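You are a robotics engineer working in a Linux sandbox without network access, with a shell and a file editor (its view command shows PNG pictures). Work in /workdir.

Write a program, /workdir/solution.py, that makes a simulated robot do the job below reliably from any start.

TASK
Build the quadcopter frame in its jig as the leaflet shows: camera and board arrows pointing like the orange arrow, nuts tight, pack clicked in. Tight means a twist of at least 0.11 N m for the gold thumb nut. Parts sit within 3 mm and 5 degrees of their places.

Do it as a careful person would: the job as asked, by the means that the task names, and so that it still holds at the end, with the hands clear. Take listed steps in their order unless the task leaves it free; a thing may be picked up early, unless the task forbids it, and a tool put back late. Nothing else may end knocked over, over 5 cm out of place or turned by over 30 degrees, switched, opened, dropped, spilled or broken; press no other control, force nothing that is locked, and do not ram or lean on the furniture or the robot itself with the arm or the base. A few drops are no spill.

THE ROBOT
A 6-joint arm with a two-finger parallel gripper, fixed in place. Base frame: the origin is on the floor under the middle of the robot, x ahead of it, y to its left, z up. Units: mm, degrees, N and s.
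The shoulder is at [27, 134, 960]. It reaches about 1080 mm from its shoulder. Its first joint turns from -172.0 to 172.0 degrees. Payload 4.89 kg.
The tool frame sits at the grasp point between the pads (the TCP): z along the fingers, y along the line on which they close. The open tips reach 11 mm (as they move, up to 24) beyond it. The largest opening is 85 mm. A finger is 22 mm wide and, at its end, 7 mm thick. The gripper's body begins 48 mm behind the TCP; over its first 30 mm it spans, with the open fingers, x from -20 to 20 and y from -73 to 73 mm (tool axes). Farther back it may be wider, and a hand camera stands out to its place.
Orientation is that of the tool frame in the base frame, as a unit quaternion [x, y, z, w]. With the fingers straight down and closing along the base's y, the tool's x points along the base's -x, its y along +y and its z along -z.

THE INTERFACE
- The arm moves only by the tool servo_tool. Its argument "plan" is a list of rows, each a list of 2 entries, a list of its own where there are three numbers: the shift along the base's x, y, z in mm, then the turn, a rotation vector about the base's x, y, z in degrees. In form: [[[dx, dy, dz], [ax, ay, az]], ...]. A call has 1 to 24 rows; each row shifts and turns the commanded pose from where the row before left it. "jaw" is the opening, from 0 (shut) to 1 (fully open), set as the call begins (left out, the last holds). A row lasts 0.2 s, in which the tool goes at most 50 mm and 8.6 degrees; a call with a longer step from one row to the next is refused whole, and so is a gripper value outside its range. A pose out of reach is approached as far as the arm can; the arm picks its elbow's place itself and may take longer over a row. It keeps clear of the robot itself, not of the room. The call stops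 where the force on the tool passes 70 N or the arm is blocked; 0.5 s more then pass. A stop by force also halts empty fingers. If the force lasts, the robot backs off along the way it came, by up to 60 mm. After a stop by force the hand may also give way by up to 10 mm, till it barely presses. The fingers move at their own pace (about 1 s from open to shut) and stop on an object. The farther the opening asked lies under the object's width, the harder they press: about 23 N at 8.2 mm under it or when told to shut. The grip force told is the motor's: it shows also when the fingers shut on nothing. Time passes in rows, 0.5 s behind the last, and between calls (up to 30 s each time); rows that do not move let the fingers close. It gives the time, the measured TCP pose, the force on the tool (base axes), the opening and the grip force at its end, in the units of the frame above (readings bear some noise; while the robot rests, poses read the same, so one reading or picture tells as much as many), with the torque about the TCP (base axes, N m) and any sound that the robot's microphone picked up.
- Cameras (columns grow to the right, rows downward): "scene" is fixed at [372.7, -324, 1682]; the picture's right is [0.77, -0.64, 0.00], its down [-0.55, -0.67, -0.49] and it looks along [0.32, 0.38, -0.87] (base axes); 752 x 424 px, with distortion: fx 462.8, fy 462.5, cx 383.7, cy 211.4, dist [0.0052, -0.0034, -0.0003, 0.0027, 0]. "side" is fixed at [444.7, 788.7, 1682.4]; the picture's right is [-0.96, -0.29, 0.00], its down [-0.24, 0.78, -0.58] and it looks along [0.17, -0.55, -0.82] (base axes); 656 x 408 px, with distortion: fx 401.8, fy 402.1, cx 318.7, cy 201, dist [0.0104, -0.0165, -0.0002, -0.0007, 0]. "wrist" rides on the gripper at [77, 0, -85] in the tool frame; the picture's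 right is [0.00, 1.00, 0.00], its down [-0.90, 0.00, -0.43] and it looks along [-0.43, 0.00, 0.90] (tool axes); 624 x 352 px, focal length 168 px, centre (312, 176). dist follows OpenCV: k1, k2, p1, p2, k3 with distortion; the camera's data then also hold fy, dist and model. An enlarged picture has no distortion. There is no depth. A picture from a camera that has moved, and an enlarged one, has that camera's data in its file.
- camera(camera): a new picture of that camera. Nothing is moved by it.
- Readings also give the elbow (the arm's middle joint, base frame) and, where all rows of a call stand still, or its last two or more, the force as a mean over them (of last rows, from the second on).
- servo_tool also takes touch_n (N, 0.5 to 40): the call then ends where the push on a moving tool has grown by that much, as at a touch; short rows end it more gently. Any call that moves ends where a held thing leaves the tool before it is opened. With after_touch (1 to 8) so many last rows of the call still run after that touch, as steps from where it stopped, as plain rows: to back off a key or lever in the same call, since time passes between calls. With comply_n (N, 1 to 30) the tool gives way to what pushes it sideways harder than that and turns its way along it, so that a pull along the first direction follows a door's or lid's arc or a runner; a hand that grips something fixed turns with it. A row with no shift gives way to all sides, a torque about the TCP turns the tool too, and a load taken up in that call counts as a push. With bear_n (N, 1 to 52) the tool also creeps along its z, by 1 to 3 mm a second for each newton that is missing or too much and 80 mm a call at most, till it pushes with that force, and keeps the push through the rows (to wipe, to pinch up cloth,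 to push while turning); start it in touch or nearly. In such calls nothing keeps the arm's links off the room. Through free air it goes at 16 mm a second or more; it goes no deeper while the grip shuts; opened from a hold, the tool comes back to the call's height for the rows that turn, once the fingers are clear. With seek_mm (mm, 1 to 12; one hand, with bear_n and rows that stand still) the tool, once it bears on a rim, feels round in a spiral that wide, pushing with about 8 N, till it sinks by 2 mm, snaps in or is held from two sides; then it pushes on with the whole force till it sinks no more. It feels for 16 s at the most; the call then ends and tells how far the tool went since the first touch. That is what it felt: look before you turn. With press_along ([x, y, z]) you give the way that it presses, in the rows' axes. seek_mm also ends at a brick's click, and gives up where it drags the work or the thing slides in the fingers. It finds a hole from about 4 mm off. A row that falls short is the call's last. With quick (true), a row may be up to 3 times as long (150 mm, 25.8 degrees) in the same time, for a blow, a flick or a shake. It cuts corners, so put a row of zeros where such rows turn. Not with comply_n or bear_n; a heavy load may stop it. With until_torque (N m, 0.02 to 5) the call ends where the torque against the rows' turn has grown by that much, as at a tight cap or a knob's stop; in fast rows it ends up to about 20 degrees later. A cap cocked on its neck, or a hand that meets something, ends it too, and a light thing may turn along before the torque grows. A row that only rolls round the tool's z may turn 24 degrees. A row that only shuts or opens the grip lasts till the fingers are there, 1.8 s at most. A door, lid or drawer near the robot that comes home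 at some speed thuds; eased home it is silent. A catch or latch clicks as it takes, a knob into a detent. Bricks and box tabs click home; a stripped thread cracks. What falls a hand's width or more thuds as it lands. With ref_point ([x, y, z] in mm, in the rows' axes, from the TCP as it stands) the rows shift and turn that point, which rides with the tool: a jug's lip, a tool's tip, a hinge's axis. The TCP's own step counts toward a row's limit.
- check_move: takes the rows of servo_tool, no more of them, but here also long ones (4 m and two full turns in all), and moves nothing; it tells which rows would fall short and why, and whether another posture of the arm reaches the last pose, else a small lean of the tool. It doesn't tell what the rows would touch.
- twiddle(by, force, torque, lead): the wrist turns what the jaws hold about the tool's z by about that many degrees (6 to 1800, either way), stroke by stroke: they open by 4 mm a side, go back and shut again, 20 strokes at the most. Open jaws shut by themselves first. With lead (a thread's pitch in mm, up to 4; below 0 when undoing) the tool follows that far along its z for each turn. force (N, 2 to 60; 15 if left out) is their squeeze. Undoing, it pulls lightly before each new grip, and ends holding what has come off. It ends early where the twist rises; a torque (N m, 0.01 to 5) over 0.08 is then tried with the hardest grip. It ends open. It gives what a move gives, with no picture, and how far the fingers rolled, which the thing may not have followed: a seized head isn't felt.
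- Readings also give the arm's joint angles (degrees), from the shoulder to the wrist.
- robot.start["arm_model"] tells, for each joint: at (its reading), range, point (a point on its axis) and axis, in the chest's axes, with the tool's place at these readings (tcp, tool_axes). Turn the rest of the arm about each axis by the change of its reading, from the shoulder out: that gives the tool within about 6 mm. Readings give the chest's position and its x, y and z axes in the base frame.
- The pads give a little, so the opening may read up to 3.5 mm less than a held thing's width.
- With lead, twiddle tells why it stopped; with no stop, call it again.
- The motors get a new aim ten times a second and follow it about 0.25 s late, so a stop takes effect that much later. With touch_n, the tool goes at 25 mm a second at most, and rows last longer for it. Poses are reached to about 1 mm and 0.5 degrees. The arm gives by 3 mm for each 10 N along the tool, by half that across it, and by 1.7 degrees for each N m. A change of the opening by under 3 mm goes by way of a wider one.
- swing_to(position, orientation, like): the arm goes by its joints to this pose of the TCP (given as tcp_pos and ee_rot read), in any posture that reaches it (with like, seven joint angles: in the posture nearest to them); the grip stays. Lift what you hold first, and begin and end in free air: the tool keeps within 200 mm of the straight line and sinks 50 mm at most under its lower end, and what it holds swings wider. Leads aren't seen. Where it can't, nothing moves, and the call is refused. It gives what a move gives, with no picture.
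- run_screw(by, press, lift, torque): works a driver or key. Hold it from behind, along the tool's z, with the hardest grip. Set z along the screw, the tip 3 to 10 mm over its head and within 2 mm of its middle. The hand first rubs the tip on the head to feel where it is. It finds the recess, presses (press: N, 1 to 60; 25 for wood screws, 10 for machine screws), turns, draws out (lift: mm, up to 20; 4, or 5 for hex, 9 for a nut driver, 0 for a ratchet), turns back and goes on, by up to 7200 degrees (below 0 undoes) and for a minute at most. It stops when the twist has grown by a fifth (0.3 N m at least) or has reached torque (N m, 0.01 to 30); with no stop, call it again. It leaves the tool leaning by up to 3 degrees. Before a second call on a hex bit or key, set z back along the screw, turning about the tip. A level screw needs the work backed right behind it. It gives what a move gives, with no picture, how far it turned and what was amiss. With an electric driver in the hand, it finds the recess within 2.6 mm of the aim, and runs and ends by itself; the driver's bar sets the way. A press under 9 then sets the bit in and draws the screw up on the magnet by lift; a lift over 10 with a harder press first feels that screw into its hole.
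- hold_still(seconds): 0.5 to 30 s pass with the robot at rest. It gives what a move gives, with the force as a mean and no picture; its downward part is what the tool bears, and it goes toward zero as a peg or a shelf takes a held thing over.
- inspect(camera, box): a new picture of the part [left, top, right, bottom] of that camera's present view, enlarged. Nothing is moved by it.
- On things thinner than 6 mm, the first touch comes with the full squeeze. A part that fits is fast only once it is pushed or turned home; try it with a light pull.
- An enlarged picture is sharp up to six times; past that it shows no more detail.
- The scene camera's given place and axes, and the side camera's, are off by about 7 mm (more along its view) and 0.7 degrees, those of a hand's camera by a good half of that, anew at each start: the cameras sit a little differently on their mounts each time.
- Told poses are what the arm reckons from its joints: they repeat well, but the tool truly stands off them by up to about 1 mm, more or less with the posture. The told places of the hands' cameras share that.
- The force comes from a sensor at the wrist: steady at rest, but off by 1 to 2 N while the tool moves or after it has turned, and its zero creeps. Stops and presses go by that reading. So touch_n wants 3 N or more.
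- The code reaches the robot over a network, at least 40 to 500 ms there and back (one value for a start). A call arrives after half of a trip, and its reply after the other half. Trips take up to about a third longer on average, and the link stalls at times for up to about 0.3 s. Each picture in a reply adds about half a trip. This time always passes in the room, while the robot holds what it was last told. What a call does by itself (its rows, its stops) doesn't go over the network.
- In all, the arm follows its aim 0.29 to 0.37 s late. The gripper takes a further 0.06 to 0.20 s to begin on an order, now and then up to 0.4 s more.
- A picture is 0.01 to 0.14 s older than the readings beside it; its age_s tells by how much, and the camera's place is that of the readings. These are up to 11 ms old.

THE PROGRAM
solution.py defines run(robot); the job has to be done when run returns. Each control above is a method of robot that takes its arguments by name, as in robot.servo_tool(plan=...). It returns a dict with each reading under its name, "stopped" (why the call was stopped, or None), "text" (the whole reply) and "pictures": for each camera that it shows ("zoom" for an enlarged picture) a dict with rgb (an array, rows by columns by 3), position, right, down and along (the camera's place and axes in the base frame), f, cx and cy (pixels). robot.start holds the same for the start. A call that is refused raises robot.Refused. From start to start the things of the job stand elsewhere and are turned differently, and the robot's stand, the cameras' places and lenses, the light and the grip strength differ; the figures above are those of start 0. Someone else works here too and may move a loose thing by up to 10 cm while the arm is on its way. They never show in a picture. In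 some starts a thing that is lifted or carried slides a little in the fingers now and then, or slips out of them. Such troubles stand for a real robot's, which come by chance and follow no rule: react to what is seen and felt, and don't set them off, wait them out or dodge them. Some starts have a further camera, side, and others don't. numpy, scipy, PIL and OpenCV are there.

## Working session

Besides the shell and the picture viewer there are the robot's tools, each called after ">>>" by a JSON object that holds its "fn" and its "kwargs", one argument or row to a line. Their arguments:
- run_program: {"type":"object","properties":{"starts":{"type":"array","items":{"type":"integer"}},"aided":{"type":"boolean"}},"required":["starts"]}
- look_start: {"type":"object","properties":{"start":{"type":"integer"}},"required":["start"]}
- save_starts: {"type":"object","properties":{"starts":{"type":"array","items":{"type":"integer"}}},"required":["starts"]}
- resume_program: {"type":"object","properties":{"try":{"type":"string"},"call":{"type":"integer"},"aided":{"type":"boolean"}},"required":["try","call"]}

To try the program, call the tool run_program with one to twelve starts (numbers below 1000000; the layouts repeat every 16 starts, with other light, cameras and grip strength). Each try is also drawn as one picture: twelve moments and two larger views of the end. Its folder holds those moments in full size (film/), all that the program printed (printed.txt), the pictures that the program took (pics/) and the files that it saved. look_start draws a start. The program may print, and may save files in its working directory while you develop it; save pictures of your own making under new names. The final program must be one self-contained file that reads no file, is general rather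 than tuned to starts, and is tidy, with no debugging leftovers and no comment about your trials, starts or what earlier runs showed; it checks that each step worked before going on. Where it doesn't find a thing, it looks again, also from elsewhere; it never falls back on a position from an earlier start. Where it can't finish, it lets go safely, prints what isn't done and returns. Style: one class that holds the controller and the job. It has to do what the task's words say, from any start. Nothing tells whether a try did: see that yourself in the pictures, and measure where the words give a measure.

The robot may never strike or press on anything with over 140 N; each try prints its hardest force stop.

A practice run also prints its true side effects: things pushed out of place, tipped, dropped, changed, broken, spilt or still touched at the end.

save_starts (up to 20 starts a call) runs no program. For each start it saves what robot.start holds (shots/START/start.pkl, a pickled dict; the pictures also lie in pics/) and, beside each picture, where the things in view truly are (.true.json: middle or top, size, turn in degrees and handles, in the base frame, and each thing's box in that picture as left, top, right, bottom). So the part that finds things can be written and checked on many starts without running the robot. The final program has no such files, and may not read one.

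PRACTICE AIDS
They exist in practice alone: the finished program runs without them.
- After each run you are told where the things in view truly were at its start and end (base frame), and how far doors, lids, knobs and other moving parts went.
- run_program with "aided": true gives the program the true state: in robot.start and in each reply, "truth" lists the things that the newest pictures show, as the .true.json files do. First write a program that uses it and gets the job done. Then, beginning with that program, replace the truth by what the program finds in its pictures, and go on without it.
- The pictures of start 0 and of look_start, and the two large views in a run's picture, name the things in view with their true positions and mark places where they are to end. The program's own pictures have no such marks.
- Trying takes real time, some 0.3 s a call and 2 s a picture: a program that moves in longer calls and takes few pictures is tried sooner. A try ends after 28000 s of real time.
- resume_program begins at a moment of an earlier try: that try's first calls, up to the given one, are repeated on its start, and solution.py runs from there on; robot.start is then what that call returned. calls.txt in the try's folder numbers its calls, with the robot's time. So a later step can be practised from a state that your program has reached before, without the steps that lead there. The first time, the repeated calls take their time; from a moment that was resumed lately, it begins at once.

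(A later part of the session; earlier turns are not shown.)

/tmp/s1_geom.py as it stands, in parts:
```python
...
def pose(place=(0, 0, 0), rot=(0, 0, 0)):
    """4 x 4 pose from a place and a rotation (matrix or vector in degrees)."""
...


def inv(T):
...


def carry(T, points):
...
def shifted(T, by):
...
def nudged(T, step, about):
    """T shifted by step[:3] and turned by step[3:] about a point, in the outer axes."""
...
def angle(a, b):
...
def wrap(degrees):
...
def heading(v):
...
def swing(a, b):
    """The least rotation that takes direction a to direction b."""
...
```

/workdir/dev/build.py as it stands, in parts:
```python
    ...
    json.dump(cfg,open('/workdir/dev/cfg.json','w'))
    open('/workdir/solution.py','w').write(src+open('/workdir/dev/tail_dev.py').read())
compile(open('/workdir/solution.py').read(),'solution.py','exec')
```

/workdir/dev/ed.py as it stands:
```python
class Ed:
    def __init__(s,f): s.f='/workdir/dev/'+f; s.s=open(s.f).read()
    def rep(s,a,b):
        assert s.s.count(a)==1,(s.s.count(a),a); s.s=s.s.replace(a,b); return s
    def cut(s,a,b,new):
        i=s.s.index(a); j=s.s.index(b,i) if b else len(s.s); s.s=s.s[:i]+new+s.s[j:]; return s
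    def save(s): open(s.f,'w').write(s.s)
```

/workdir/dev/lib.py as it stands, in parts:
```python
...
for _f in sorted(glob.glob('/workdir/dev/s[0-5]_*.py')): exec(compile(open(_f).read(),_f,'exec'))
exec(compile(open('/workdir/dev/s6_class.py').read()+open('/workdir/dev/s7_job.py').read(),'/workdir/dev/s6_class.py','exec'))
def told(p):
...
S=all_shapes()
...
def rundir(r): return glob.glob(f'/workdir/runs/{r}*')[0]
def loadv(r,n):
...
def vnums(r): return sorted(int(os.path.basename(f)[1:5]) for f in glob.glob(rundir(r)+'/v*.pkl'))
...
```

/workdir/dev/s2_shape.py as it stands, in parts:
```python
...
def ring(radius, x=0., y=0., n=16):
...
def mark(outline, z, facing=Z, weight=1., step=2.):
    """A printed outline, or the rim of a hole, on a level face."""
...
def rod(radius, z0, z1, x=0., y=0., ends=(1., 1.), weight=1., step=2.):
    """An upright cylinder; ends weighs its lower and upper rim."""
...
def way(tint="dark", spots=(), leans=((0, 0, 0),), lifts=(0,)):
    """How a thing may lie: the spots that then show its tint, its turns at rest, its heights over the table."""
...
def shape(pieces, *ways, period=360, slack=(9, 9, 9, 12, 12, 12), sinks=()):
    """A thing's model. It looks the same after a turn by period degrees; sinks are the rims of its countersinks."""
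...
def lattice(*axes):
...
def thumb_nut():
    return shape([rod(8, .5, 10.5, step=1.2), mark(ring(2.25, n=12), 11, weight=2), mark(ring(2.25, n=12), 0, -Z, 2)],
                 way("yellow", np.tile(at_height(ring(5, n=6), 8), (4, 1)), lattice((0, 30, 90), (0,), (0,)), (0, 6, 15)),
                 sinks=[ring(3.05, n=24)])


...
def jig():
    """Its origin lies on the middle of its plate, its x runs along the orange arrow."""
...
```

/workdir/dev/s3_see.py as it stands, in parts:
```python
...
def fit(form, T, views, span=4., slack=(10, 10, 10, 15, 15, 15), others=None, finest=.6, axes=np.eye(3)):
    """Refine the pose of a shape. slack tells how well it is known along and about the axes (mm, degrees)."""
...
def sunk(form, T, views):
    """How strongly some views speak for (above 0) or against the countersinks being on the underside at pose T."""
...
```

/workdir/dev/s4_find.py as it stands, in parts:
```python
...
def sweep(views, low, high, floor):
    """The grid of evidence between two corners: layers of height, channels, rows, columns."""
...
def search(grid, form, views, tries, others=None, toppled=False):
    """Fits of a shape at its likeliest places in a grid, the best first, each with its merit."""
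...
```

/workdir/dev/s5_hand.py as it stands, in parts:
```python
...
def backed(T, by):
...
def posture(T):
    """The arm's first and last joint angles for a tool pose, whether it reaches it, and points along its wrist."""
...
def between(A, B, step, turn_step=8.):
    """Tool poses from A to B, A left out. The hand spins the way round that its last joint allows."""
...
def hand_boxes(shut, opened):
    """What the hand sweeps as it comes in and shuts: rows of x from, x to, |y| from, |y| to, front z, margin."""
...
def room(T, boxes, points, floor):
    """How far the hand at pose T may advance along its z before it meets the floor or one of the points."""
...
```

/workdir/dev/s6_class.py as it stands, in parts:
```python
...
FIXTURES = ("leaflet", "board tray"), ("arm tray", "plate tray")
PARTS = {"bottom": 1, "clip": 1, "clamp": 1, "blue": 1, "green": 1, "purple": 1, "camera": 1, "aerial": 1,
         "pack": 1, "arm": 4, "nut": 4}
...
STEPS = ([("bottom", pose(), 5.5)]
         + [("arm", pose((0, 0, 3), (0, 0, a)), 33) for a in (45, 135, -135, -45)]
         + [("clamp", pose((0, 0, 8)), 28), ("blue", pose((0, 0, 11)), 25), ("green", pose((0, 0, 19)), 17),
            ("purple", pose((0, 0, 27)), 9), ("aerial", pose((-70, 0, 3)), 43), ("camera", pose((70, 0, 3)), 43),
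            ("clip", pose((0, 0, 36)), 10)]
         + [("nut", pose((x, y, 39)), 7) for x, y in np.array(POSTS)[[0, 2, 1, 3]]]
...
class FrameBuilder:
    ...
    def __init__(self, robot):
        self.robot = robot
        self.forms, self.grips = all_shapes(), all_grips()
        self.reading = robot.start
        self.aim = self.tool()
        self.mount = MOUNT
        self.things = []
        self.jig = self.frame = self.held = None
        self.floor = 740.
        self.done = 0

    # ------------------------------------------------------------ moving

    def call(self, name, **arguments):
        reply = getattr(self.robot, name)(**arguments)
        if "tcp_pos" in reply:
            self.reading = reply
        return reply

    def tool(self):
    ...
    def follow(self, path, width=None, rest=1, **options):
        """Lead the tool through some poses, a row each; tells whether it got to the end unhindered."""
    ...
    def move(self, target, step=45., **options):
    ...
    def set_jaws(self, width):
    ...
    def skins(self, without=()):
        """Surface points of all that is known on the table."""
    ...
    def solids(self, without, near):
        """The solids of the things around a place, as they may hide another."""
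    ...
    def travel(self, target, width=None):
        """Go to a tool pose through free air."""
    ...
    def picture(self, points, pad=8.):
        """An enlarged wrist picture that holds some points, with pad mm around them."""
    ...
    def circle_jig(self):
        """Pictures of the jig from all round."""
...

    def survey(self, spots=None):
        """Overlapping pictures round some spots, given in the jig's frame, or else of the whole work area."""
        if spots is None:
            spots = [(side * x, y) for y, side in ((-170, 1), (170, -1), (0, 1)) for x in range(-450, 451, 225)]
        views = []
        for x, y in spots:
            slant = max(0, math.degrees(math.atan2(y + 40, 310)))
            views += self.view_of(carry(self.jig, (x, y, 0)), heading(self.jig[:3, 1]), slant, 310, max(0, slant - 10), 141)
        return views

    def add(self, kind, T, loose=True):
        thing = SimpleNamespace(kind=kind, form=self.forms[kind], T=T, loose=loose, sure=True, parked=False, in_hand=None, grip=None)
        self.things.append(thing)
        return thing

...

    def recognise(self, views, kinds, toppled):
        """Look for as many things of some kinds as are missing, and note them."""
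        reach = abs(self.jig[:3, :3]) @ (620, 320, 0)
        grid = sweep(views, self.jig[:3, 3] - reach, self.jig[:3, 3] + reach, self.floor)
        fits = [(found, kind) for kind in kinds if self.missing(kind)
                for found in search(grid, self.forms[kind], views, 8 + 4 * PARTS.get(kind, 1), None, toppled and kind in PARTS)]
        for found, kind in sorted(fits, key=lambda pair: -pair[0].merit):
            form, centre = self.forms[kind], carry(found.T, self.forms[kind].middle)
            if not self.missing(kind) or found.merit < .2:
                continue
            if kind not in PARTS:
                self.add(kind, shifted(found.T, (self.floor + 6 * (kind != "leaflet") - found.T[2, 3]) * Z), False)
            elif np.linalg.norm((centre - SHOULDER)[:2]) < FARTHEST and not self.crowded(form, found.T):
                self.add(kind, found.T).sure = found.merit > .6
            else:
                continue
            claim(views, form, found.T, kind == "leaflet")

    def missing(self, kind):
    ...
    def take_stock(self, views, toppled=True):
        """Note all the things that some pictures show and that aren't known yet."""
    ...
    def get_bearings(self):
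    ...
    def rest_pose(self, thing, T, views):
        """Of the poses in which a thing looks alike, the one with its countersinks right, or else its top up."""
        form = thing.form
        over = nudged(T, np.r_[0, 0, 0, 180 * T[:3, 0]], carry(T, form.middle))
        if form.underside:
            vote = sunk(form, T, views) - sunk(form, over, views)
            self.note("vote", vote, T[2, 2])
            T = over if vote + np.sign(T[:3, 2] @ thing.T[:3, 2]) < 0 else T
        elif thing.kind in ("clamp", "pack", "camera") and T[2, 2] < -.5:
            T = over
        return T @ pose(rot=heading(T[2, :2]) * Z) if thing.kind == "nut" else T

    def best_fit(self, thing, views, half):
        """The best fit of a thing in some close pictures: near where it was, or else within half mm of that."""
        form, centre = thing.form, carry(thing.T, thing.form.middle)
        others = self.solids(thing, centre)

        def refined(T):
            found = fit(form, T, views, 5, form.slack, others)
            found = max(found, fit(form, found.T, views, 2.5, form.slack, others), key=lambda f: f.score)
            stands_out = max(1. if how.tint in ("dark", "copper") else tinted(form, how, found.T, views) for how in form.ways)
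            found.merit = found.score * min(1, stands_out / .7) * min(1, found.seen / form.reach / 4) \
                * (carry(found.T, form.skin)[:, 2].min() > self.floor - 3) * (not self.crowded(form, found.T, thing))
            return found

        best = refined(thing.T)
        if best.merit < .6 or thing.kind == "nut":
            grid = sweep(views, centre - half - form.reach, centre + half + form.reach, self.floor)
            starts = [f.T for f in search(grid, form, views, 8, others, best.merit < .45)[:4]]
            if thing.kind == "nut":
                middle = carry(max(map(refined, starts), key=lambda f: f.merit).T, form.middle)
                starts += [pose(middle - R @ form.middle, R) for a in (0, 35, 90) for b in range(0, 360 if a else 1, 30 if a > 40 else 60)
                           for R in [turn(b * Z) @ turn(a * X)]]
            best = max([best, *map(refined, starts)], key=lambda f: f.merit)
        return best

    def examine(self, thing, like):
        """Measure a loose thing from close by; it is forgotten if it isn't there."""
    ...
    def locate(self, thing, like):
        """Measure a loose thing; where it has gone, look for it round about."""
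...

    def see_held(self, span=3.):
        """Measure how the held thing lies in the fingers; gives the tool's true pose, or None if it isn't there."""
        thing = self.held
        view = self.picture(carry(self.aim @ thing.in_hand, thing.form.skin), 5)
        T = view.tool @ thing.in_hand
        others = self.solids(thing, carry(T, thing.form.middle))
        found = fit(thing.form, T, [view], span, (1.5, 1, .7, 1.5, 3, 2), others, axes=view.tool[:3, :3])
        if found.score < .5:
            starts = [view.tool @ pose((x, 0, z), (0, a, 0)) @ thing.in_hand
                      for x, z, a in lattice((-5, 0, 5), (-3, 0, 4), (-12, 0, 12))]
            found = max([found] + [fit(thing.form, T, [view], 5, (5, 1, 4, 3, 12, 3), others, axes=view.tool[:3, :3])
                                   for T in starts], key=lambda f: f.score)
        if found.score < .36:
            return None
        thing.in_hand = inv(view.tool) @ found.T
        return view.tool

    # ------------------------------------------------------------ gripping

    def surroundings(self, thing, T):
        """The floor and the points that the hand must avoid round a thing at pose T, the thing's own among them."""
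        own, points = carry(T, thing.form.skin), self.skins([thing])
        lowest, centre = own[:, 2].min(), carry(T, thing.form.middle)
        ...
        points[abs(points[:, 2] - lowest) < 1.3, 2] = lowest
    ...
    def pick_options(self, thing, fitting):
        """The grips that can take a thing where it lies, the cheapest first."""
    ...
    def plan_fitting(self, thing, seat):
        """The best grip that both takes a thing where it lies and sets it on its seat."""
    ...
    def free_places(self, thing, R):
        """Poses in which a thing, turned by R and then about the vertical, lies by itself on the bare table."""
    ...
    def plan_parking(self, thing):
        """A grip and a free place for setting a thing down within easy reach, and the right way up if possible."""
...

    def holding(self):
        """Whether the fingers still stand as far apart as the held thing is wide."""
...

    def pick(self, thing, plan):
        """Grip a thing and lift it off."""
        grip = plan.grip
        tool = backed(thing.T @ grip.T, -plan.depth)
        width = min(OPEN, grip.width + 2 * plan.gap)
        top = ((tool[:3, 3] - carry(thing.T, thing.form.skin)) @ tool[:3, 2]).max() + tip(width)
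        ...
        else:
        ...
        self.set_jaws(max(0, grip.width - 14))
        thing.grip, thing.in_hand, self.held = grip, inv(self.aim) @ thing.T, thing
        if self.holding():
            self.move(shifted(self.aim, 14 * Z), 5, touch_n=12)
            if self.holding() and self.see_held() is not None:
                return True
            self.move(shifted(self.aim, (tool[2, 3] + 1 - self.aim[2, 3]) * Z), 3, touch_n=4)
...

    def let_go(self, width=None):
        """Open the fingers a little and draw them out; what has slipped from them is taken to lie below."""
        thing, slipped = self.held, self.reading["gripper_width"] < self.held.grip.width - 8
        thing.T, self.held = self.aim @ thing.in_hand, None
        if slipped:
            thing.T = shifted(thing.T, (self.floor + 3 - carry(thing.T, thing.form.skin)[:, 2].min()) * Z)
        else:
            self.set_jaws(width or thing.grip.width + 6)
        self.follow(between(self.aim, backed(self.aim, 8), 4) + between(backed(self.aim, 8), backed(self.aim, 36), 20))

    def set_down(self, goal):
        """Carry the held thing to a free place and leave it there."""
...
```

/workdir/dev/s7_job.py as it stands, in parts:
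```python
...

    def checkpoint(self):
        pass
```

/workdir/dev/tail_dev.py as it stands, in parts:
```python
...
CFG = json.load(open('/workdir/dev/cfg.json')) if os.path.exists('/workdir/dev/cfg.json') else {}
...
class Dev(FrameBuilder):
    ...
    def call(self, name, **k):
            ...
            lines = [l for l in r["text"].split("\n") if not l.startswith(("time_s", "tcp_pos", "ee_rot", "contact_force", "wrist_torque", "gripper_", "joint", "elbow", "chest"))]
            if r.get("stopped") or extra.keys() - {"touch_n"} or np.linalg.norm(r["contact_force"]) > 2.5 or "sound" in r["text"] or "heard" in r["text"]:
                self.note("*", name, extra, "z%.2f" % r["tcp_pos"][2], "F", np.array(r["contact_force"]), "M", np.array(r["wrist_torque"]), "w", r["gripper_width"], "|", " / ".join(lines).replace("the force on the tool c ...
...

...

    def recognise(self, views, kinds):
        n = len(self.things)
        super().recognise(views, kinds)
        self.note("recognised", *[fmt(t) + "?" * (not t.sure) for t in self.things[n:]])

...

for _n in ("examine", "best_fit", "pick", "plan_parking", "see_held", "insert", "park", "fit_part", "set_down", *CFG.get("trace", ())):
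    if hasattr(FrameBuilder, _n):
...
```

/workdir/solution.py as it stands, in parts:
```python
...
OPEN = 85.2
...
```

View /tmp/a.png

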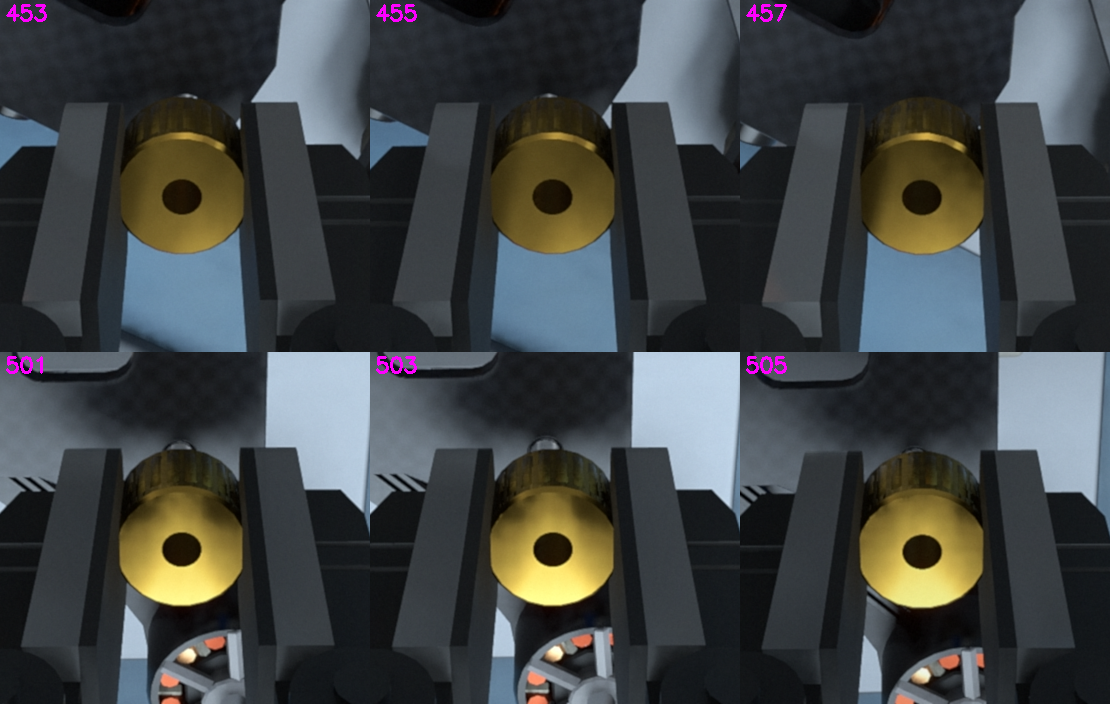

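```bash
cd /workdir/dev; python - <<'E'
import re,glob
for r in ('017_start0','017_start14','017_start2','014_start14','014_start0'):
    print(r); cur=[]
    for l in open(f'/workdir/runs/{r}/log.txt'):
        if 'see_held' in l:
            m=re.findall(r'\[\[(.*?)\] \[(.*?)\]\]',l)
            cur.append((l.split()[0],' '.join(m[-1][0].split())+' / '+' '.join(m[-1][1].split()) if len(m)>1 else 'None'))
        if re.search(r' (fit_part|set_down) ',l):
            print('  ',l.split()[3][:8],' | '.join(f'{a}: {b}' for a,b in cur[:4])); cur=[]
E
```

```text
017_start0
   [[ 121: -0.54 -0.22 25.55 / 127.2 127.2 0.1
   [[ 135: -10.35 -0.09 32.58 / 0.3 150. -0.6
   bottom 150: 0.02 -0.41 18.68 / 1. 179.8 0.8 | 152: 0.46 -0.18 18.97 / -1.1 -179.6 -0.8 | 154: 0.08 -0.29 19.15 / 1. 179.8 1. | 157: 0.26 -0.22 19.2 / -1.1 -179.8 -0.9
   arm 188: 35.65 -0.64 24.82 / 0.5 179.3 0.6 | 190: 35.63 -0.73 25.18 / 0.9 178.9 0.5 | 192: 35.5 -0.73 25.55 / 1.1 178.6 0.4
   arm 207: 39.86 -0.42 25.64 / 0.3 178.9 0.1 | 210: 39.79 -0.5 25.93 / 0.5 178.7 -0. | 212: 39.73 -0.52 26.06 / 0.6 178.7 -0.1
   arm 226: 36.82 -0.06 25.85 / 0. -179.5 -0.1 | 228: 37. -0.25 25.52 / -0.1 -179.2 -0.1 | 230: 37.27 -0.19 24.89 / -0.1 -178.8 -0.
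   [[666.89 258: 96.53 54.97 8.43 / 43. -160.7 -4.7
   arm 274: -36.62 -0.5 25.45 / -179.8 -0.5 1.4 | 276: -36.7 -0.42 25.36 / 179.9 0.4 -1.4 | 278: -36.79 -0.48 24.89 / 179.8 0.4 -1.1 | 280: -36.73 -0.51 25.04 / 179.7 0.5 -1.3
   clamp 294: -0.19 -0.29 17.87 / 0.5 178.4 -0. | 296: -0.25 -0.3 18.01 / 0.5 178.3 0.1 | 298: -0.27 -0.32 18.04 / 0.4 178.3 0.2
   blue 312: 0.33 -0.25 22.59 / -126.9 127.4 -0.7 | 314: 0.26 -0.28 22.51 / -126.9 127.4 -1.
   green 329: -0.58 -0.24 22.15 / -126.7 127.4 -0.3 | 332: -0.46 -0.31 21.92 / -126.8 127.3 0.1 | 334: -0.41 -0.35 21.9 / -126.9 127.2 0.5 | 336: -0.41 -0.37 21.91 / -126.9 127.1 0.7
   purple 350: 0.09 -0.28 22.28 / -126.7 127.3 -1.3 | 352: 0.17 -0.28 22.07 / -126.6 127.3 -1.8 | 354: 0.19 -0.28 22. / -126.6 127.3 -1.9
   aerial 368: 5.34 -0.43 32.54 / -178.1 0.1 23.7 | 370: 5.41 -0.45 32.35 / -177.7 -0.2 24.1 | 372: 5.46 -0.46 32.31 / -177.6 -0.3 24.1
   [[ 397: -9.32 -0.18 47.49 / -110.1 -109.2 29.9
   camera 411: -0.26 -0.37 33.12 / -179.7 -0.4 -0.2 | 414: -0.2 -0.33 33.09 / -179.7 -0.4 -0.2 | 416: -0.22 -0.38 33.08 / -179.6 -0.5 -0.4
   clip 433: 1.61 -0.17 17.9 / 0. 179.4 0. | 435: 1.62 -0.35 18.24 / 0.1 179.9 -0.1 | 437: 1.6 -0.39 18.56 / -0.1 180. 0.
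   nut 451: 1.48 -0.27 25.83 / 179.9 -0. 1.3 | 453: 1.43 -0.37 25.85 / 179.7 -0. 2.3 | 455: 1.22 -0.29 25.55 / -179.7 -0. -10.8 | 457: 1.23 -0.27 25.62 / -179.6 -0. -10.5
   nut 476: -0.16 -0.28 25.58 / -178.3 -23.5 1.4 | 478: -0.23 -0.27 25.61 / -178.3 -23.5 0.7 | 480: -0.27 -0.3 25.64 / -178.2 -23.4 0.5
   nut 499: 0.62 -0.24 25.73 / -179.8 -0. -1. | 501: 0.52 -0.34 25.75 / -179.7 -0. -1.6 | 503: -1.32 -0.38 28.45 / -179.2 -0.1 -7.8 | 505: -1.28 -0.37 28.43 / -179.1 -0.1 -7.6
   nut 562: -0.71 -0.28 25.54 / -179.9 -0. -0.8 | 564: -1.26 -0.26 25.45 / -180. -0. 0.5 | 566: -1.21 -0.23 25.46 / 179.9 0. -0.9
   pack 585: -0.13 0. 32.16 / 180. 0.1 0. | 587: 0.02 -0. 32.17 / -180. 0.1 0.
017_start14
   bottom 85: 0.26 -0.04 15.96 / -179.7 1. -0.1 | 87: 0.45 -0.07 15.93 / -179.6 0.9 0.3 | 89: 0.86 -0.06 15.98 / -179.5 0.9 1. | 91: 0.5 -0.07 15.94 / -179.5 0.9 0.3
   arm 143: 37.52 -0.04 25.26 / 0. 179.8 -0.1 | 145: 37.53 -0.01 25.26 / 0.1 179.7 -0.2 | 147: 37.6 0.02 25.13 / -0.1 179.8 -0.2 | 149: 37.58 0.04 25.25 / -0. 179.7 -0.3
   arm 163: 37.41 0.24 24.45 / 0.2 -179.8 0.2 | 166: 37.43 0.18 24.4 / 0.2 -179.8 0.2
   [[565.23 180: 1.82 -110. 33.4 / -127.2 -127.3 0.6
   arm 194: 37.73 0.23 24.77 / -0.2 179.9 -0. | 196: 38. 0.01 24.61 / -0.1 -180. -0. | 198: 38.15 -0.01 24.45 / -0.2 -179.8 0.1 | 200: 38.23 0.07 24.17 / -0. -179.6 0.1
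   [[775.46 215: 51.3 0.3 24.39 / 0.4 -179.7 -0.
   arm 232: 36.42 0.28 24.28 / 0.4 -179.7 -0.2 | 235: 36.38 0.2 24.78 / -0.6 179.8 0.3 | 237: 36.2 0.26 25.16 / -0.7 179.5 0.3
   clamp 251: 0.78 0.09 18.41 / -179.5 0.5 -0.7 | 253: 0.66 -0.02 18.51 / -179.3 0.1 -1.5
   blue 268: 0.02 0.01 22.28 / -127.3 126.9 -0.4 | 270: 0.22 0.02 22.46 / -127.3 127.3 -0.1 | 272: 0.21 0.03 22.47 / 127.2 -127.3 0.2
   green 287: 1.39 -0.02 23.08 / -127.1 127. 0.2 | 290: 1.5 -0.01 22.96 / -127. 127. 0.2 | 292: 1.52 -0.01 22.92 / -127.1 127.1 0.3
   purple 306: -0.81 -0.02 22.18 / -126.9 126.4 -0.8 | 308: -0.66 -0.05 21.91 / -126.8 126.1 -0.7 | 310: -0.63 -0.06 21.9 / -126.8 126. -0.5
   [[ 338: -17.04 0.04 22.84 / 0.1 119.9 -0.1
   aerial 353: 0.11 -0.11 33.18 / -0.6 179.9 -0.2 | 356: 0.44 -0.02 33.27 / 0.5 -179.8 0.2 | 358: 0.47 -0.02 33.2 / 0.6 -179.8 0.3
   camera 373: -1.32 0.14 33.27 / -180. 0.2 0.3 | 375: -1.55 0.31 33.13 / 179.6 -0.9 0.3
   clip 391: 0.75 0.07 16.18 / 179.8 0.1 -0.5 | 393: 0.82 0.03 16.24 / 179.6 0.1 -0.3 | 395: 0.83 0.02 16.31 / 179.6 0.2 -0.2
   [[ 409: 0.24 0.01 25.75 / -178.3 23.5 -1.1
   nut 421: 0.77 0. 25.8 / -166.1 68.8 -0.5 | 423: 0.71 0. 25.87 / -166.1 68.8 -0.6
   nut 442: -0.44 0.01 25.61 / 173.9 -46.6 0.4 | 444: -0.5 0.01 25.64 / 173.8 -46.6 0.7 | 446: -0.51 0.02 25.67 / 173.7 -46.6 0.7
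   nut 465: -0.43 -0.01 25.59 / -142.7 109.5 -0.3 | 467: -0.46 -0.01 25.6 / -142.7 109.5 -0.5
   nut 502: -0.26 0.02 25.59 / -142.8 -109.6 -0.2 | 504: -0.3 0. 25.59 / -142.7 -109.5 -0.5
   [[ 527: -6.9 -0.01 32.33 / 0.7 162.4 0.1
   [[ 551: 2.21 -0.01 36.23 / -179.4 0.4 -14.7 | 553: 2.72 -0.01 36.27 / -179.3 1.3 -14.3 | 555: 2.63 -0.01 36.26 / -179.3 1.4 -14.3 | 558: 0.87 -0. 36.12 / -179.3 0.6 -15.7
   pack 598: -1.18 0.01 32.08 / 180. 0.4 0.1 | 600: -0.97 0.01 32.09 / 180. 0.3 0. | 602: -0.98 0.01 32.09 / 180. 0.3 0. | 604: -0.99 0.01 32.09 / 179.9 0.4 0.
017_start2
   [[600.03 97: 0.81 -0.15 25.68 / -23.2 -176.4 0.3
   [[542.14 112: 43.03 -0.4 24.34 / -0.4 -179.8 -0.
   [[695.27 127: 43.47 -0.12 24.39 / 0. -179.8 -0.
   bottom 143: 1.94 -0.28 16.88 / 180. 0.9 -0.2 | 145: 2.32 -0.35 17.16 / -179.9 -1.1 0.5 | 147: 2.3 -0.36 17.38 / -180. -1.1 0.9
   arm 174: 36.38 0.29 24.55 / 0.7 -179.9 -0.1 | 176: 36.26 0.26 24.82 / -1. 179.9 0.3 | 178: 36.21 0.39 24.98 / -1.5 179.8 0.3
   arm 193: 36.9 -0.58 24.35 / -0.6 -179.8 -0.1 | 195: 36.96 -0.58 24.34 / -0.7 -179.8 -0. | 197: 36.96 -0.58 24.39 / -0.7 -179.9 0.1
   arm 211: 36.39 -0.48 24.31 / -0.5 -179.7 -0.1 | 213: 36.38 -0.51 24.43 / -0.6 -179.8 -0. | 215: 36.38 -0.55 24.53 / -0.7 -179.9 0.1
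   arm 230: 37.61 0.31 25.33 / -0.9 179.6 0.2 | 232: 37.56 0.13 25.6 / -0.8 179.4 0.3 | 234: 37.45 0.18 25.91 / -1. 179.2 0.4 | 236: 37.63 0.28 25.53 / -1.3 179.5 0.4
   clamp 250: -0.06 -0.19 17.48 / 179.7 0.6 0.9 | 252: -0.09 -0.23 17.45 / 179.6 0.7 1.3 | 254: -0.08 -0.2 17.43 / 179.5 0.7 1.3
   blue 269: 0.17 -0.26 23.18 / -127. 126.8 -0.2 | 271: 0.04 -0.24 23.28 / -127. 126.6 -0.4 | 273: 0.01 -0.23 23.34 / -126.9 126.7 -0.5
   green 288: -0.93 -0.25 22.62 / -126.9 127. -0.4 | 291: -0.86 -0.24 22.51 / -127.1 126.8 -0.2 | 293: -0.84 -0.26 22.48 / -127.1 126.7 -0.1
   purple 307: 0.51 -0.2 22.96 / -127. 127. -0.6 | 309: 0.53 -0.19 22.89 / -127. 126.9 -0.7 | 311: 0.52 -0.2 22.9 / -127. 126.9 -0.6 | 313: 0.53 -0.2 22.88 / -127.1 126.9 -0.7
014_start14
   bottom 51: 1.91 -0.09 15.58 / -179.6 0.7 -0.6 | 53: 2.1 -0.06 15.57 / -179.3 0.7 -0.5 | 55: 2.03 -0.07 15.64 / -179.2 0.7 -0.6 | 57: 2.04 -0.09 15.7 / -179.1 0.6 -0.3
   arm 85: 36.98 0.18 24.31 / -0.3 180. -0.1 | 87: 36.97 0.26 24.22 / 0.6 -180. 0. | 89: 36.87 0.3 24.3 / -0.6 179.9 -0.1 | 91: 36.92 0.3 24.29 / -0.8 179.9 -0.
   arm 108: 36.45 0.26 23.91 / 0.5 -179.7 0.1 | 111: 36.46 0.25 23.81 / 0.7 -179.7 -0.1 | 113: 36.39 0.27 23.94 / 0.9 -179.9 -0.1 | 115: 36.26 0.26 24.28 / -0.9 179.8 0.1
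   [[565.15 131: 1.48 -111.69 32.99 / 125.3 128.1 2.1
   arm 145: 36.47 0.27 22.83 / 0.4 -178.9 0. | 147: 36.72 0.16 22.88 / 0.3 -179. 0.1 | 149: 36.74 0.17 22.81 / 0.2 -179. 0.3
   [[775.16 164: 52.93 0.1 23.78 / 0.3 -179.6 -0.1
   arm 177: 38.15 -0.07 24.21 / 0.1 -180. 0. | 179: 38.44 -0.1 23.82 / -0. -179.7 0.1 | 181: 38.62 -0.06 23.55 / 0.2 -179.6 0. | 183: 38.66 0.05 23.38 / 0.4 -179.5 -0.
   clamp 200: 1. -0.02 16.54 / 179.9 -0.1 -0.9 | 202: 1.03 -0.04 16.43 / 179.9 0. 1.2 | 204: 1.01 -0.06 16.38 / 179.8 0. 1.5 | 206: 1. -0.06 16.34 / 179.8 0.1 1.7
014_start0
   [[ 51: -0.32 -0.11 25.07 / -127. -127. 0.7
   [[ 66: -10.3 -0.07 32.64 / -0.4 150.2 -0.5
```

```bash
cd /workdir/dev; python - <<'E'
exec(open('/workdir/dev/lib.py').read())
V=[]
for r in ('017_start0','017_start14'):
    last=None
    for n in vnums(r):
        v=loadv(r,n)
        if v.d['held'] and v.d['held'][0]=='nut' and v.d['width']<18:
            if last is None or n-last[0]>8: last=(n,v.d['held'][1])
            V.append((v,last[1],r,n))
print(len(V))
def model(R=8,zt=10.5,r=7.4,zb=.5,h=11,w=1):
    return shape([rod(R, zb, zt, step=1.2), mark(ring(2.25, n=12), h, weight=2), mark(ring(r, n=40), h, weight=w), mark(ring(2.25, n=12), 0, -Z, 2)])
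def ev(f):
    out=[]
    for v,H,r,n in V:
        F=fit(f,v.tool@H,[v],3,(1.5,1,.7,1.5,3,2),axes=v.tool[:3,:3]); G=inv(v.tool)@F.T
        out.append([F.score,*(carry(G,[0,0,5.5])-carry(H,[0,0,5.5])),math.degrees(math.asin(G[0,2]))])
    return np.array(out)
o=ev(S['nut']);print('old',o.mean(0),o.std(0))
for zt,r in ((10.5,7.5),(10.4,7.4),(10.3,7.3),(10.2,7.2),(10.0,7.0),(10.2,7.5),(10.5,7.2)):
  for zb in (11-zt,):
    o=ev(model(8,zt,r,zb));print(zt,r,zb,o.mean(0).round(3),o.std(0))
v=V[1][0]; cv2.imwrite('/tmp/a.png',cv2.resize(np.hstack([V[1][0].rgb[70:270,220:400],V[-1][0].rgb[70:270,220:400]]),None,fx=3.5,fy=3.5,interpolation=cv2.INTER_CUBIC)[:,:,::-1])
E
```

```text
25
old [ 0.67  0.18 -0.16  0.14  0.28] [0.1  0.75 0.13 0.21 0.51]
10.5 7.5 0.5 [ 0.71  0.24 -0.17  0.01  0.96] [0.13 0.72 0.14 0.24 0.98]
10.4 7.4 0.5999999999999996 [ 0.67  0.33 -0.18 -0.14  0.97] [0.11 0.72 0.12 0.23 0.96]
10.3 7.3 0.6999999999999993 [ 0.59  0.35 -0.18 -0.19  0.83] [0.08 0.74 0.11 0.18 0.78]
10.2 7.2 0.8000000000000007 [ 0.5   0.25 -0.17 -0.12  0.61] [0.05 0.73 0.11 0.15 0.73]
10.0 7.0 1.0 [ 0.41  0.11 -0.12 -0.04  0.53] [0.05 0.68 0.13 0.14 0.54]
10.2 7.5 0.8000000000000007 [ 0.68  0.34 -0.17 -0.18  0.65] [0.13 0.75 0.14 0.18 0.94]
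10.5 7.2 0.5 [ 0.52  0.19 -0.16  0.1   0.42] [0.06 0.75 0.12 0.19 0.56]
```

View /tmp/a.png

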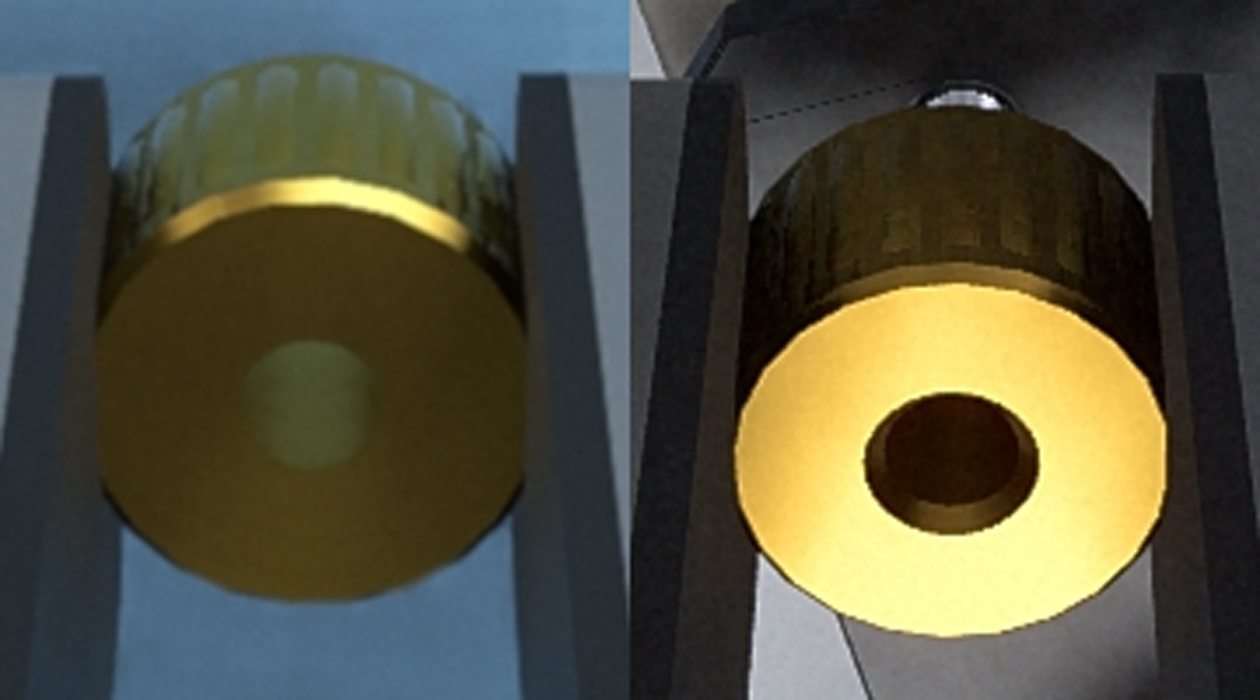

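```bash
cd /workdir/dev; cp -r /workdir/dev /tmp/dev_bak2; python - <<'E'
exec(open('ed.py').read())
e=Ed('s2_shape.py')
e.rep('''    return shape([rod(8, .5, 10.5, step=1.2), mark(ring(2.25, n=12), 11, weight=2), mark(ring(2.25, n=12), 0, -Z, 2)],
''','''    faces = [mark(ring(radius, n=n), z, facing, weight) for z, facing in ((11, Z), (0, -Z))
             for radius, n, weight in ((2.25, 12, 2), (7.5, 36, 1))]
    return shape([rod(8, .55, 10.45, step=1.2)] + faces,
''').save()

e=Ed('s6_class.py')
e.rep('''        self.done = 0

''','''        self.done = 0
        self.heard = ""

''')
e.rep('''        if "tcp_pos" in reply:
            self.reading = reply
''','''        if "tcp_pos" in reply:
            self.reading = reply
        self.heard += "".join(line for line in reply["text"].splitlines() if line.startswith("heard"))
''')
e.rep('''        thing = SimpleNamespace(kind=kind, form=self.forms[kind], T=T, loose=loose, sure=True, parked=False, in_hand=None, grip=None)
''','''        thing = SimpleNamespace(kind=kind, form=self.forms[kind], T=T, loose=loose, sure=True, parked=False, trust=1.,
                                grip=None, gripped=None, in_hand=None)
''')
e.cut('    def recognise(self','        for found, kind in sorted(fits','''    def grids(self, views, centre, reach, raised):
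        """Grids of evidence round a place: one on the table and, if raised, two more for what may lie on the frame."""
        low, high, middle = centre - reach, centre + reach, self.jig[:3, 3]
        boxes = [(low, high, 0)] + [(np.maximum(low, middle - 200), np.minimum(high, middle + 200), z) for z in (22, 44) * raised]
        return [sweep(views, a, b, self.floor + z) for a, b, z in boxes if (b - a)[:2].min() > 40]

    def recognise(self, views, kinds, toppled):
        """Look for as many things of some kinds as are missing, and note them."""
        grids = self.grids(views, self.jig[:3, 3], abs(self.jig[:3, :3]) @ (620, 320, 0), self.done > 0 and kinds[0] in PARTS)
        fits = [(found, kind) for kind in kinds if self.missing(kind) for grid in grids
                for found in search(grid, self.forms[kind], views, 8 + 4 * PARTS.get(kind, 1), None, toppled and kind in PARTS)]
''')
e.rep('''            T = over if vote + np.sign(T[:3, 2] @ thing.T[:3, 2]) < 0 else T
''','''            T = over if vote + thing.trust * np.sign(T[:3, 2] @ thing.T[:3, 2]) < 0 else T
''')
e.rep('''            grid = sweep(views, centre - half - form.reach, centre + half + form.reach, self.floor)
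            starts = [f.T for f in search(grid, form, views, 8, others, best.merit < .45)[:4]]
''','''            grids = self.grids(views, centre, half + form.reach, self.done > 0 and self.on_jig(thing))
            starts = [f.T for grid in grids for f in search(grid, form, views, 8, others, best.merit < .45)[:4]]
''')
e.cut('    def see_held(self','    # ------------------------------------------------------------ gripping','''    def see_held(self):
        """Measure how the held thing lies in the fingers; gives the picture, or None if the thing isn't there."""
        thing = self.held
        view = self.picture(carry(self.aim @ thing.in_hand, thing.form.skin), 5)
        T, axes = view.tool @ thing.gripped, view.tool[:3, :3]
        others = self.solids(thing, carry(T, thing.form.middle))
        found = fit(thing.form, T, [view], 3, (1.5, 1, .6, 1.5, 2, 2), others, axes=axes)
        if found.score < .5:
            starts = [view.tool @ pose((x, 0, z), (0, a, 0)) @ thing.gripped for x, z, a in lattice((-5, 0, 5), (-3, 0, 4), (-12, 0, 12))]
            slid = max((fit(thing.form, T, [view], 5, (5, 1, 4, 3, 12, 3), others, axes=axes) for T in starts), key=lambda f: f.score)
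            if slid.score > 1.15 * found.score:
                found, thing.gripped = slid, inv(view.tool) @ slid.T
        if found.score < .33:
            return None
        thing.in_hand = inv(view.tool) @ found.T
        return view

''')
e.rep('''        tool = backed(thing.T @ grip.T, -plan.depth)
''','''        tool = backed(thing.T @ grip.T, -plan.depth - .8 * (plan.depth < 2))
''')
e.rep('''        thing.grip, thing.in_hand, self.held = grip, inv(self.aim) @ thing.T, thing
''','''        thing.grip, self.held = grip, thing
        thing.gripped = thing.in_hand = inv(self.aim) @ thing.T
''')
e.rep('''            if self.holding() and self.see_held() is not None:
''','''            if self.holding() and self.see_held():
''')
e.cut('    def let_go(self','    def set_down(self','''    def let_go(self, width=None):
        """Open the fingers a little and draw them out; what has slipped from them is taken to lie below."""
        thing, slipped = self.held, self.slipped()
        thing.T, self.held = self.aim @ thing.in_hand, None
        if slipped:
            thing.T, thing.trust = shifted(thing.T, (self.floor + 3 - carry(thing.T, thing.form.skin)[:, 2].min()) * Z), 1.
        else:
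            self.set_jaws(width or thing.grip.width + 6)
        self.follow(between(self.aim, backed(self.aim, 8), 4) + between(backed(self.aim, 8), backed(self.aim, 36), 20))

''')
e.cut('    def holding(self','    def pick(self','''    def slipped(self):
        """Whether the held thing has left the fingers."""
        return self.reading["gripper_width"] < self.held.grip.width - 5.5 or "left the tool" in self.reading["text"]

    def holding(self):
        """Whether the fingers still stand as far apart as the held thing is wide."""
        return not self.slipped() and self.reading["gripper_width"] < self.held.grip.width + 3.5

''')
e.save()

open('s7_job.py','w').write('''
    # ------------------------------------------------------------ clearing the way

    def loose_ones(self, kind):
        """The parts of a kind that are still to be built in; the table is searched anew if none is known."""
        for attempt in range(4):
            found = [t for t in self.things if t.kind == kind and t.loose]
            if found:
                return found
            self.take_stock(self.circle_jig() if attempt == 1 else self.survey(height=310 - 20 * attempt))
        raise RuntimeError(f"no {kind} is to be found")

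    def look_at(self, thing):
        """Measure a thing from where it would be gripped."""
        options = self.pick_options(thing, True) or self.pick_options(thing, False)
        return self.locate(thing, thing.T @ options[0].grip.T if options else self.aim)

    def park(self, thing):
        """Move a thing to a free place on the table; where it can't be gripped, move a neighbour out of the way."""
        plan = self.plan_parking(thing)
        if not plan:
            own = carry(thing.T, thing.form.skin[::5])
            gaps = [(np.linalg.norm(own[:, None] - carry(t.T, t.form.skin[::5]), axis=2).min(), t)
                    for t in self.things if t.loose and t is not thing]
            movable = (t for gap, t in sorted(gaps, key=lambda pair: pair[0]) if gap < 45 and self.plan_parking(t))
            thing = next(movable, None)
            plan = thing and self.look_at(thing) and self.plan_parking(thing)
        if plan and self.pick(thing, plan):
            self.set_down(plan.goal)

    def on_jig(self, thing):
        return (abs(carry(inv(self.jig) @ thing.T, thing.form.skin)[:, :2]) < (104, 96)).all(1).any()

    def clear_jig(self, but):
        """Take all the loose parts but those of one kind off the jig, the uppermost first."""
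        for _ in range(16):
            others = [t for t in self.things if t.loose and t.kind != but and self.on_jig(t)]
            if not others:
                return
            thing = max(others, key=lambda t: carry(t.T, t.form.skin)[:, 2].min())
            if self.look_at(thing) and self.on_jig(thing):
                self.park(thing)
        raise RuntimeError("the jig could not be cleared")

    # ------------------------------------------------------------ building

    def line_up(self, target):
        """Bring the held thing to a pose by sight; tells whether it is still in the fingers."""
        for rounds_left in (2, 1, 0):
            view = self.holding() and self.see_held()
            if not view:
                return False
            have, skin = view.tool @ self.held.in_hand, self.held.form.skin
            if self.held.kind == "nut":
                target = pose(target[:3, 3], swing(have[:3, 2], target[:3, 2]) @ have[:3, :3])
            self.note("line up", inv(target) @ have)
            if abs(carry(target, skin) - carry(have, skin))[:, :2].max() < (.7 if rounds_left == 1 else .5) or not rounds_left:
                return True
            end = target @ inv(have) @ self.aim
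            if angle(end[:3, 2], self.aim[:3, 2]) > 9:
                return False
            self.follow(between(self.aim, shifted(end, 4 * Z), 5) + between(shifted(end, 4 * Z), end, 2), rest=2)

    def height_over(self, goal):
        """How far the held thing stands over its seat."""
        thing = self.held
        return (carry(self.tool() @ thing.in_hand, thing.form.middle) - carry(goal, thing.form.middle))[2]

    def bear(self, force, **options):
        """Press the held thing down for a moment."""
        self.follow([], rest=7, bear_n=force, press_along=[0, 0, -1], **options)
        self.aim = self.tool()

    def insert(self, goal, entry):
        """Lower the held thing over its guides; tells whether it went home. If not, it is lifted off them again."""
        thing = self.held
        hover = shifted(goal, (entry + 2.5) * Z)
        enough = {"nut": 5.3, "bottom": 1.6}.get(thing.kind, 2.2)
        if not self.travel(hover @ inv(thing.in_hand)):
            return False
        for attempt, (x, y) in enumerate(((0, 0), (0, 0), (.9, 0), (-.9, 0), (0, .8), (0, -.8))):
            if not self.line_up(shifted(hover, self.aim[:3, :3] @ (x, y, 0))):
                return False
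            top, self.heard = self.aim, ""
            self.follow(between(top, shifted(top, -(entry + 5.5) * Z), 2), touch_n=5 + attempt / 2)
            self.note("inserted", self.height_over(goal))
            if attempt % 2 and self.holding() and self.height_over(goal) > enough:
                self.bear(8, seek_mm=2)
                self.note("sought", self.height_over(goal))
                if self.height_over(goal) > enough and self.height_over(goal) < entry - 3:
                    self.follow(between(self.aim, shifted(self.aim, -(self.height_over(goal) + 3) * Z), 2), touch_n=5)
            if not self.holding():
                return False
            if self.height_over(goal) < enough and (thing.kind != "pack" or self.click_in()):
                if thing.kind != "nut" or self.height_over(goal) > .8:
                    return True
                thing.gripped = thing.in_hand = thing.in_hand @ pose(11 * Z, 180 * X)
                thing.trust = 99.
                self.move(top, 4)
                return False
            self.move(shifted(self.aim, (top[2, 3] - self.aim[2, 3]) * Z), 4, rest=2)
        return False

    def click_in(self):
        """Press the pack down till its clips are heard to take."""
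        for force in (12, 19):
            if not self.heard:
                self.bear(force)
        self.note("click in", self.heard)
        return "snap" in self.heard or "click" in self.heard

    def tighten(self):
        """Spin the held nut down till the twist shows that it is tight."""
        for _ in range(6):
            reply = self.call("twiddle", by=1800, force=15, torque=TWIST, lead=.7)
            if "rose to the torque" in reply["text"]:
                break
        self.aim, self.held = self.tool(), None
        self.move(shifted(self.aim, 35 * Z), 8)
        return "rose to the torque" in reply["text"]

    def sits(self, thing, T, goal):
        """Whether a thing at pose T is on its seat."""
        form, off = thing.form, inv(goal) @ T
        spin = 0 if thing.kind == "nut" else abs(wrap(heading(off[:3, 0]) * 360 / form.period)) * form.period / 360
        return np.linalg.norm(carry(off, form.middle) - form.middle) < 2.3 and max(spin, angle(off[:3, 2], Z) - 2 * (thing.kind == "nut")) < 3.5

    def in_place(self, thing, goal):
        """Whether pictures show a thing on its seat. If not, the thing is noted where they show it."""
        thing.T, others = goal, self.solids(thing, carry(goal, thing.form.middle))
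        if thing.kind == "bottom":
            found = fit(thing.form, goal, self.circle_jig(), 2.5, (1, 1, 1, .3, .3, 1), others)
            self.note("frame", found, inv(goal) @ found.T)
            if found.score > .4 and found.T[2, 3] - goal[2, 3] < 1.1 and angle(found.T[:3, 2], goal[:3, 2]) < .7:
                thing.T = self.frame = found.T
                return True
            return False
        found = fit(thing.form, goal, [self.picture(carry(goal, thing.form.skin), 8)], 3, (2, 2, 3, 3, 3, 2), others)
        self.note("in place", found, inv(goal) @ found.T)
        if found.score > .38 and self.sits(thing, found.T, goal) or self.examine(thing, self.aim) and self.sits(thing, thing.T, goal):
            thing.T = goal
            return True
        return False

    def fit_part(self, kind, seat, entry):
        """Fetch a part and put it in its place."""
        for _ in range(14):
            self.clear_jig(kind)
            goal = self.frame @ seat
            plans = [(self.plan_fitting(t, goal), t) for t in self.loose_ones(kind)]
            plan, thing = min(plans, key=lambda pair: (pair[0].cost if pair[0] else 50) - 99 * self.on_jig(pair[1]))
            if not (self.locate(thing, thing.T @ plan.grip.T) if plan else self.look_at(thing)):
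                continue
            if kind not in ("bottom", "nut", "pack") and self.sits(thing, thing.T, goal):
                thing.T, thing.loose = goal, False
                return
            plan = self.plan_fitting(thing, goal)
            if plan is None:
                self.park(thing)
                continue
            if not self.pick(thing, plan):
                continue
            if not self.insert(plan.goal, entry):
                self.put_aside()
                continue
            if kind != "nut":
                self.move(shifted(self.aim, 1.2 * (kind == "pack") * Z), rest=0)
                self.let_go()
            elif not self.tighten():
                thing.T = plan.goal
                continue
            if self.in_place(thing, plan.goal):
                thing.loose = False
                return
        raise RuntimeError(f"the {kind} could not be fitted")

    def build(self):
        if not self.things:
            self.get_bearings()
            self.checkpoint()
        for kind, seat, entry in STEPS[self.done:]:
            self.fit_part(kind, seat, entry)
            self.done += 1
            self.checkpoint()

    def work(self):
        """Do the job as far as it goes, and end with the hand empty and clear of the work."""
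        try:
            self.build()
            print("The frame is built.")
        except (RuntimeError, ValueError, self.robot.Refused) as trouble:
            self.note(traceback.format_exc())
            print(f"Stopped, as {trouble}. Not fitted:", ", ".join(kind for kind, _, _ in STEPS[self.done:]))
            if self.held:
                self.put_aside()
        self.move(shifted(self.aim, max(0, self.floor + 200 - self.aim[2, 3]) * Z), 30)

    def note(self, *a):
        pass

    def checkpoint(self):
        pass
''')
e=Ed('s6_class.py')
e.rep('''    def survey(self, spots=None):''','''    def survey(self, spots=None, height=310):''')
e.rep('''math.atan2(y + 40, 310)''','''math.atan2(y + 40, height)''').rep('''slant, 310, max(0''','''slant, height, max(0''')
e.rep('''PARTS = {''','''TWIST = .14
PARTS = {''')
e.s+='''
    def put_aside(self):
        """Leave the held thing, turned as it is, on the nearest free place."""
        thing = self.held
        thing.T = self.aim @ thing.in_hand
        places = self.free_places(thing, thing.T[:3, :3]) if self.holding() else []
        boxes = hand_boxes(thing.grip.width, min(OPEN, thing.grip.width + 8))
        for T in places:
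            tool = shifted(T @ inv(thing.in_hand), 2 * Z)
            if posture(tool).within and room(tool, boxes, self.skins(), self.floor - 4) > 0:
                return self.set_down(T)
        self.let_go()
'''
e.save()
e=Ed('tail_dev.py')
e.rep('def recognise(self, views, kinds):','def recognise(self, views, kinds, toppled):').rep('super().recognise(views, kinds)','super().recognise(views, kinds, toppled)')
e.rep('''or np.linalg.norm(r["contact_force"]) > 2.5 or''','''or np.linalg.norm(r["contact_force"]) > 5 or''')
e.rep('''    def checkpoint(self):
''','''    nuts = 0

    def tighten(self):
        self.nuts += 1
        if self.nuts <= int(CFG.get("tight", 9)):
            if CFG.get("torques"):
                for tq in (.14, .14, .14, .14, .17, .2, .25, .3):
                    self.call("twiddle", by=1800, force=15, torque=tq, lead=.7)
            return super().tighten()
        self.let_go()
        self.skipped = True
        return True

    def in_place(self, thing, goal):
        if thing.kind == "nut" and getattr(self, "skipped", False):
            r = super().in_place(thing, shifted(goal, 3 * Z))
            return r
        return super().in_place(thing, goal)

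    def checkpoint(self):
''')
e.rep('"park", "fit_part", "set_down",','"park", "fit_part", "set_down", "put_aside", "tighten", "loose_ones",')
e.save()
E
python - <<'E'
exec(open('/workdir/dev/lib.py').read())
# nut poses from the examine views with the new model
for r in ('017_start0','017_start14','017_start6'):
    L=open(rundir(r)+'/log.txt').read().split('\n')
    for l in L:
        if 'examine <nut' in l and 'True' in l:
            n=int(l.split()[0]); vs=[loadv(r,k) for k in (n-2,n) if k in vnums(r)]
            import re
            c=np.array([float(x) for x in re.findall(r'True <nut \[(.*?)\]',l)[0].split()])
            Ts=[T for k,T in vs[0].d['things'] if k=='nut']; T=min(Ts,key=lambda T:np.linalg.norm(T[:3,3]-c))
            f=fit(S['nut'],T,vs,5,S['nut'].slack); f=fit(S['nut'],f.T,vs,2.5,S['nut'].slack)
            over=nudged(f.T,np.r_[0,0,0,180*f.T[:3,0]],carry(f.T,S['nut'].middle))
            print(r[4:],n,l.split('True')[1][-9:],'new %.2f tilt %.1f z %.1f vote %.1f'%(f.score,angle(f.T[:3,2],Z),f.T[2,3],sunk(S['nut'],f.T,vs)-sunk(S['nut'],over,vs)))
E
```

```text
start0 63 1 tilt 1> new 0.66 tilt 2.5 z 745.9 vote 9.7
start0 75 2 tilt 6> new 0.53 tilt 3.8 z 740.1 vote 9.6
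start0 91 4 tilt 1> new 0.66 tilt 1.7 z 746.1 vote 9.9
start0 115 4 tilt 0> new 0.66 tilt 2.5 z 746.4 vote 9.5
start0 445 1 tilt 6> new 0.56 tilt 1.3 z 740.2 vote 9.2
start0 470 8 tilt 4> new 0.58 tilt 0.2 z 746.1 vote 9.8
start0 493 3 tilt 6> new 0.57 tilt 0.5 z 740.2 vote 10.0
start0 552 1 tilt 0> new 0.72 tilt 0.4 z 740.3 vote 10.0
start0 556 9 tilt 0> new 0.80 tilt 0.1 z 740.4 vote 9.9
start14 51 2 tilt 1> new 0.74 tilt 0.4 z 739.9 vote 8.3
start14 403 0 tilt 1> new 0.71 tilt 0.7 z 745.4 vote 9.0
start14 415 0 tilt 0> new 0.81 tilt 0.2 z 739.8 vote 6.3
start14 436 6 tilt 0> new 0.79 tilt 0.3 z 739.5 vote 8.4
start14 459 7 tilt 1> new 0.81 tilt 0.8 z 739.5 vote 8.1
start14 492 5 tilt 0> new 0.66 tilt 0.3 z 739.7 vote -14.9
start14 496 5 tilt 0> new 0.69 tilt 0.3 z 739.4 vote -15.5
start6 51 7 tilt 5> new 0.57 tilt 5.2 z 740.7 vote 6.9
start6 63 1 tilt 8> new 0.60 tilt 6.5 z 740.7 vote 5.3
start6 87  tilt 89> new 0.66 tilt 89.9 z 748.7 vote -2.3
```

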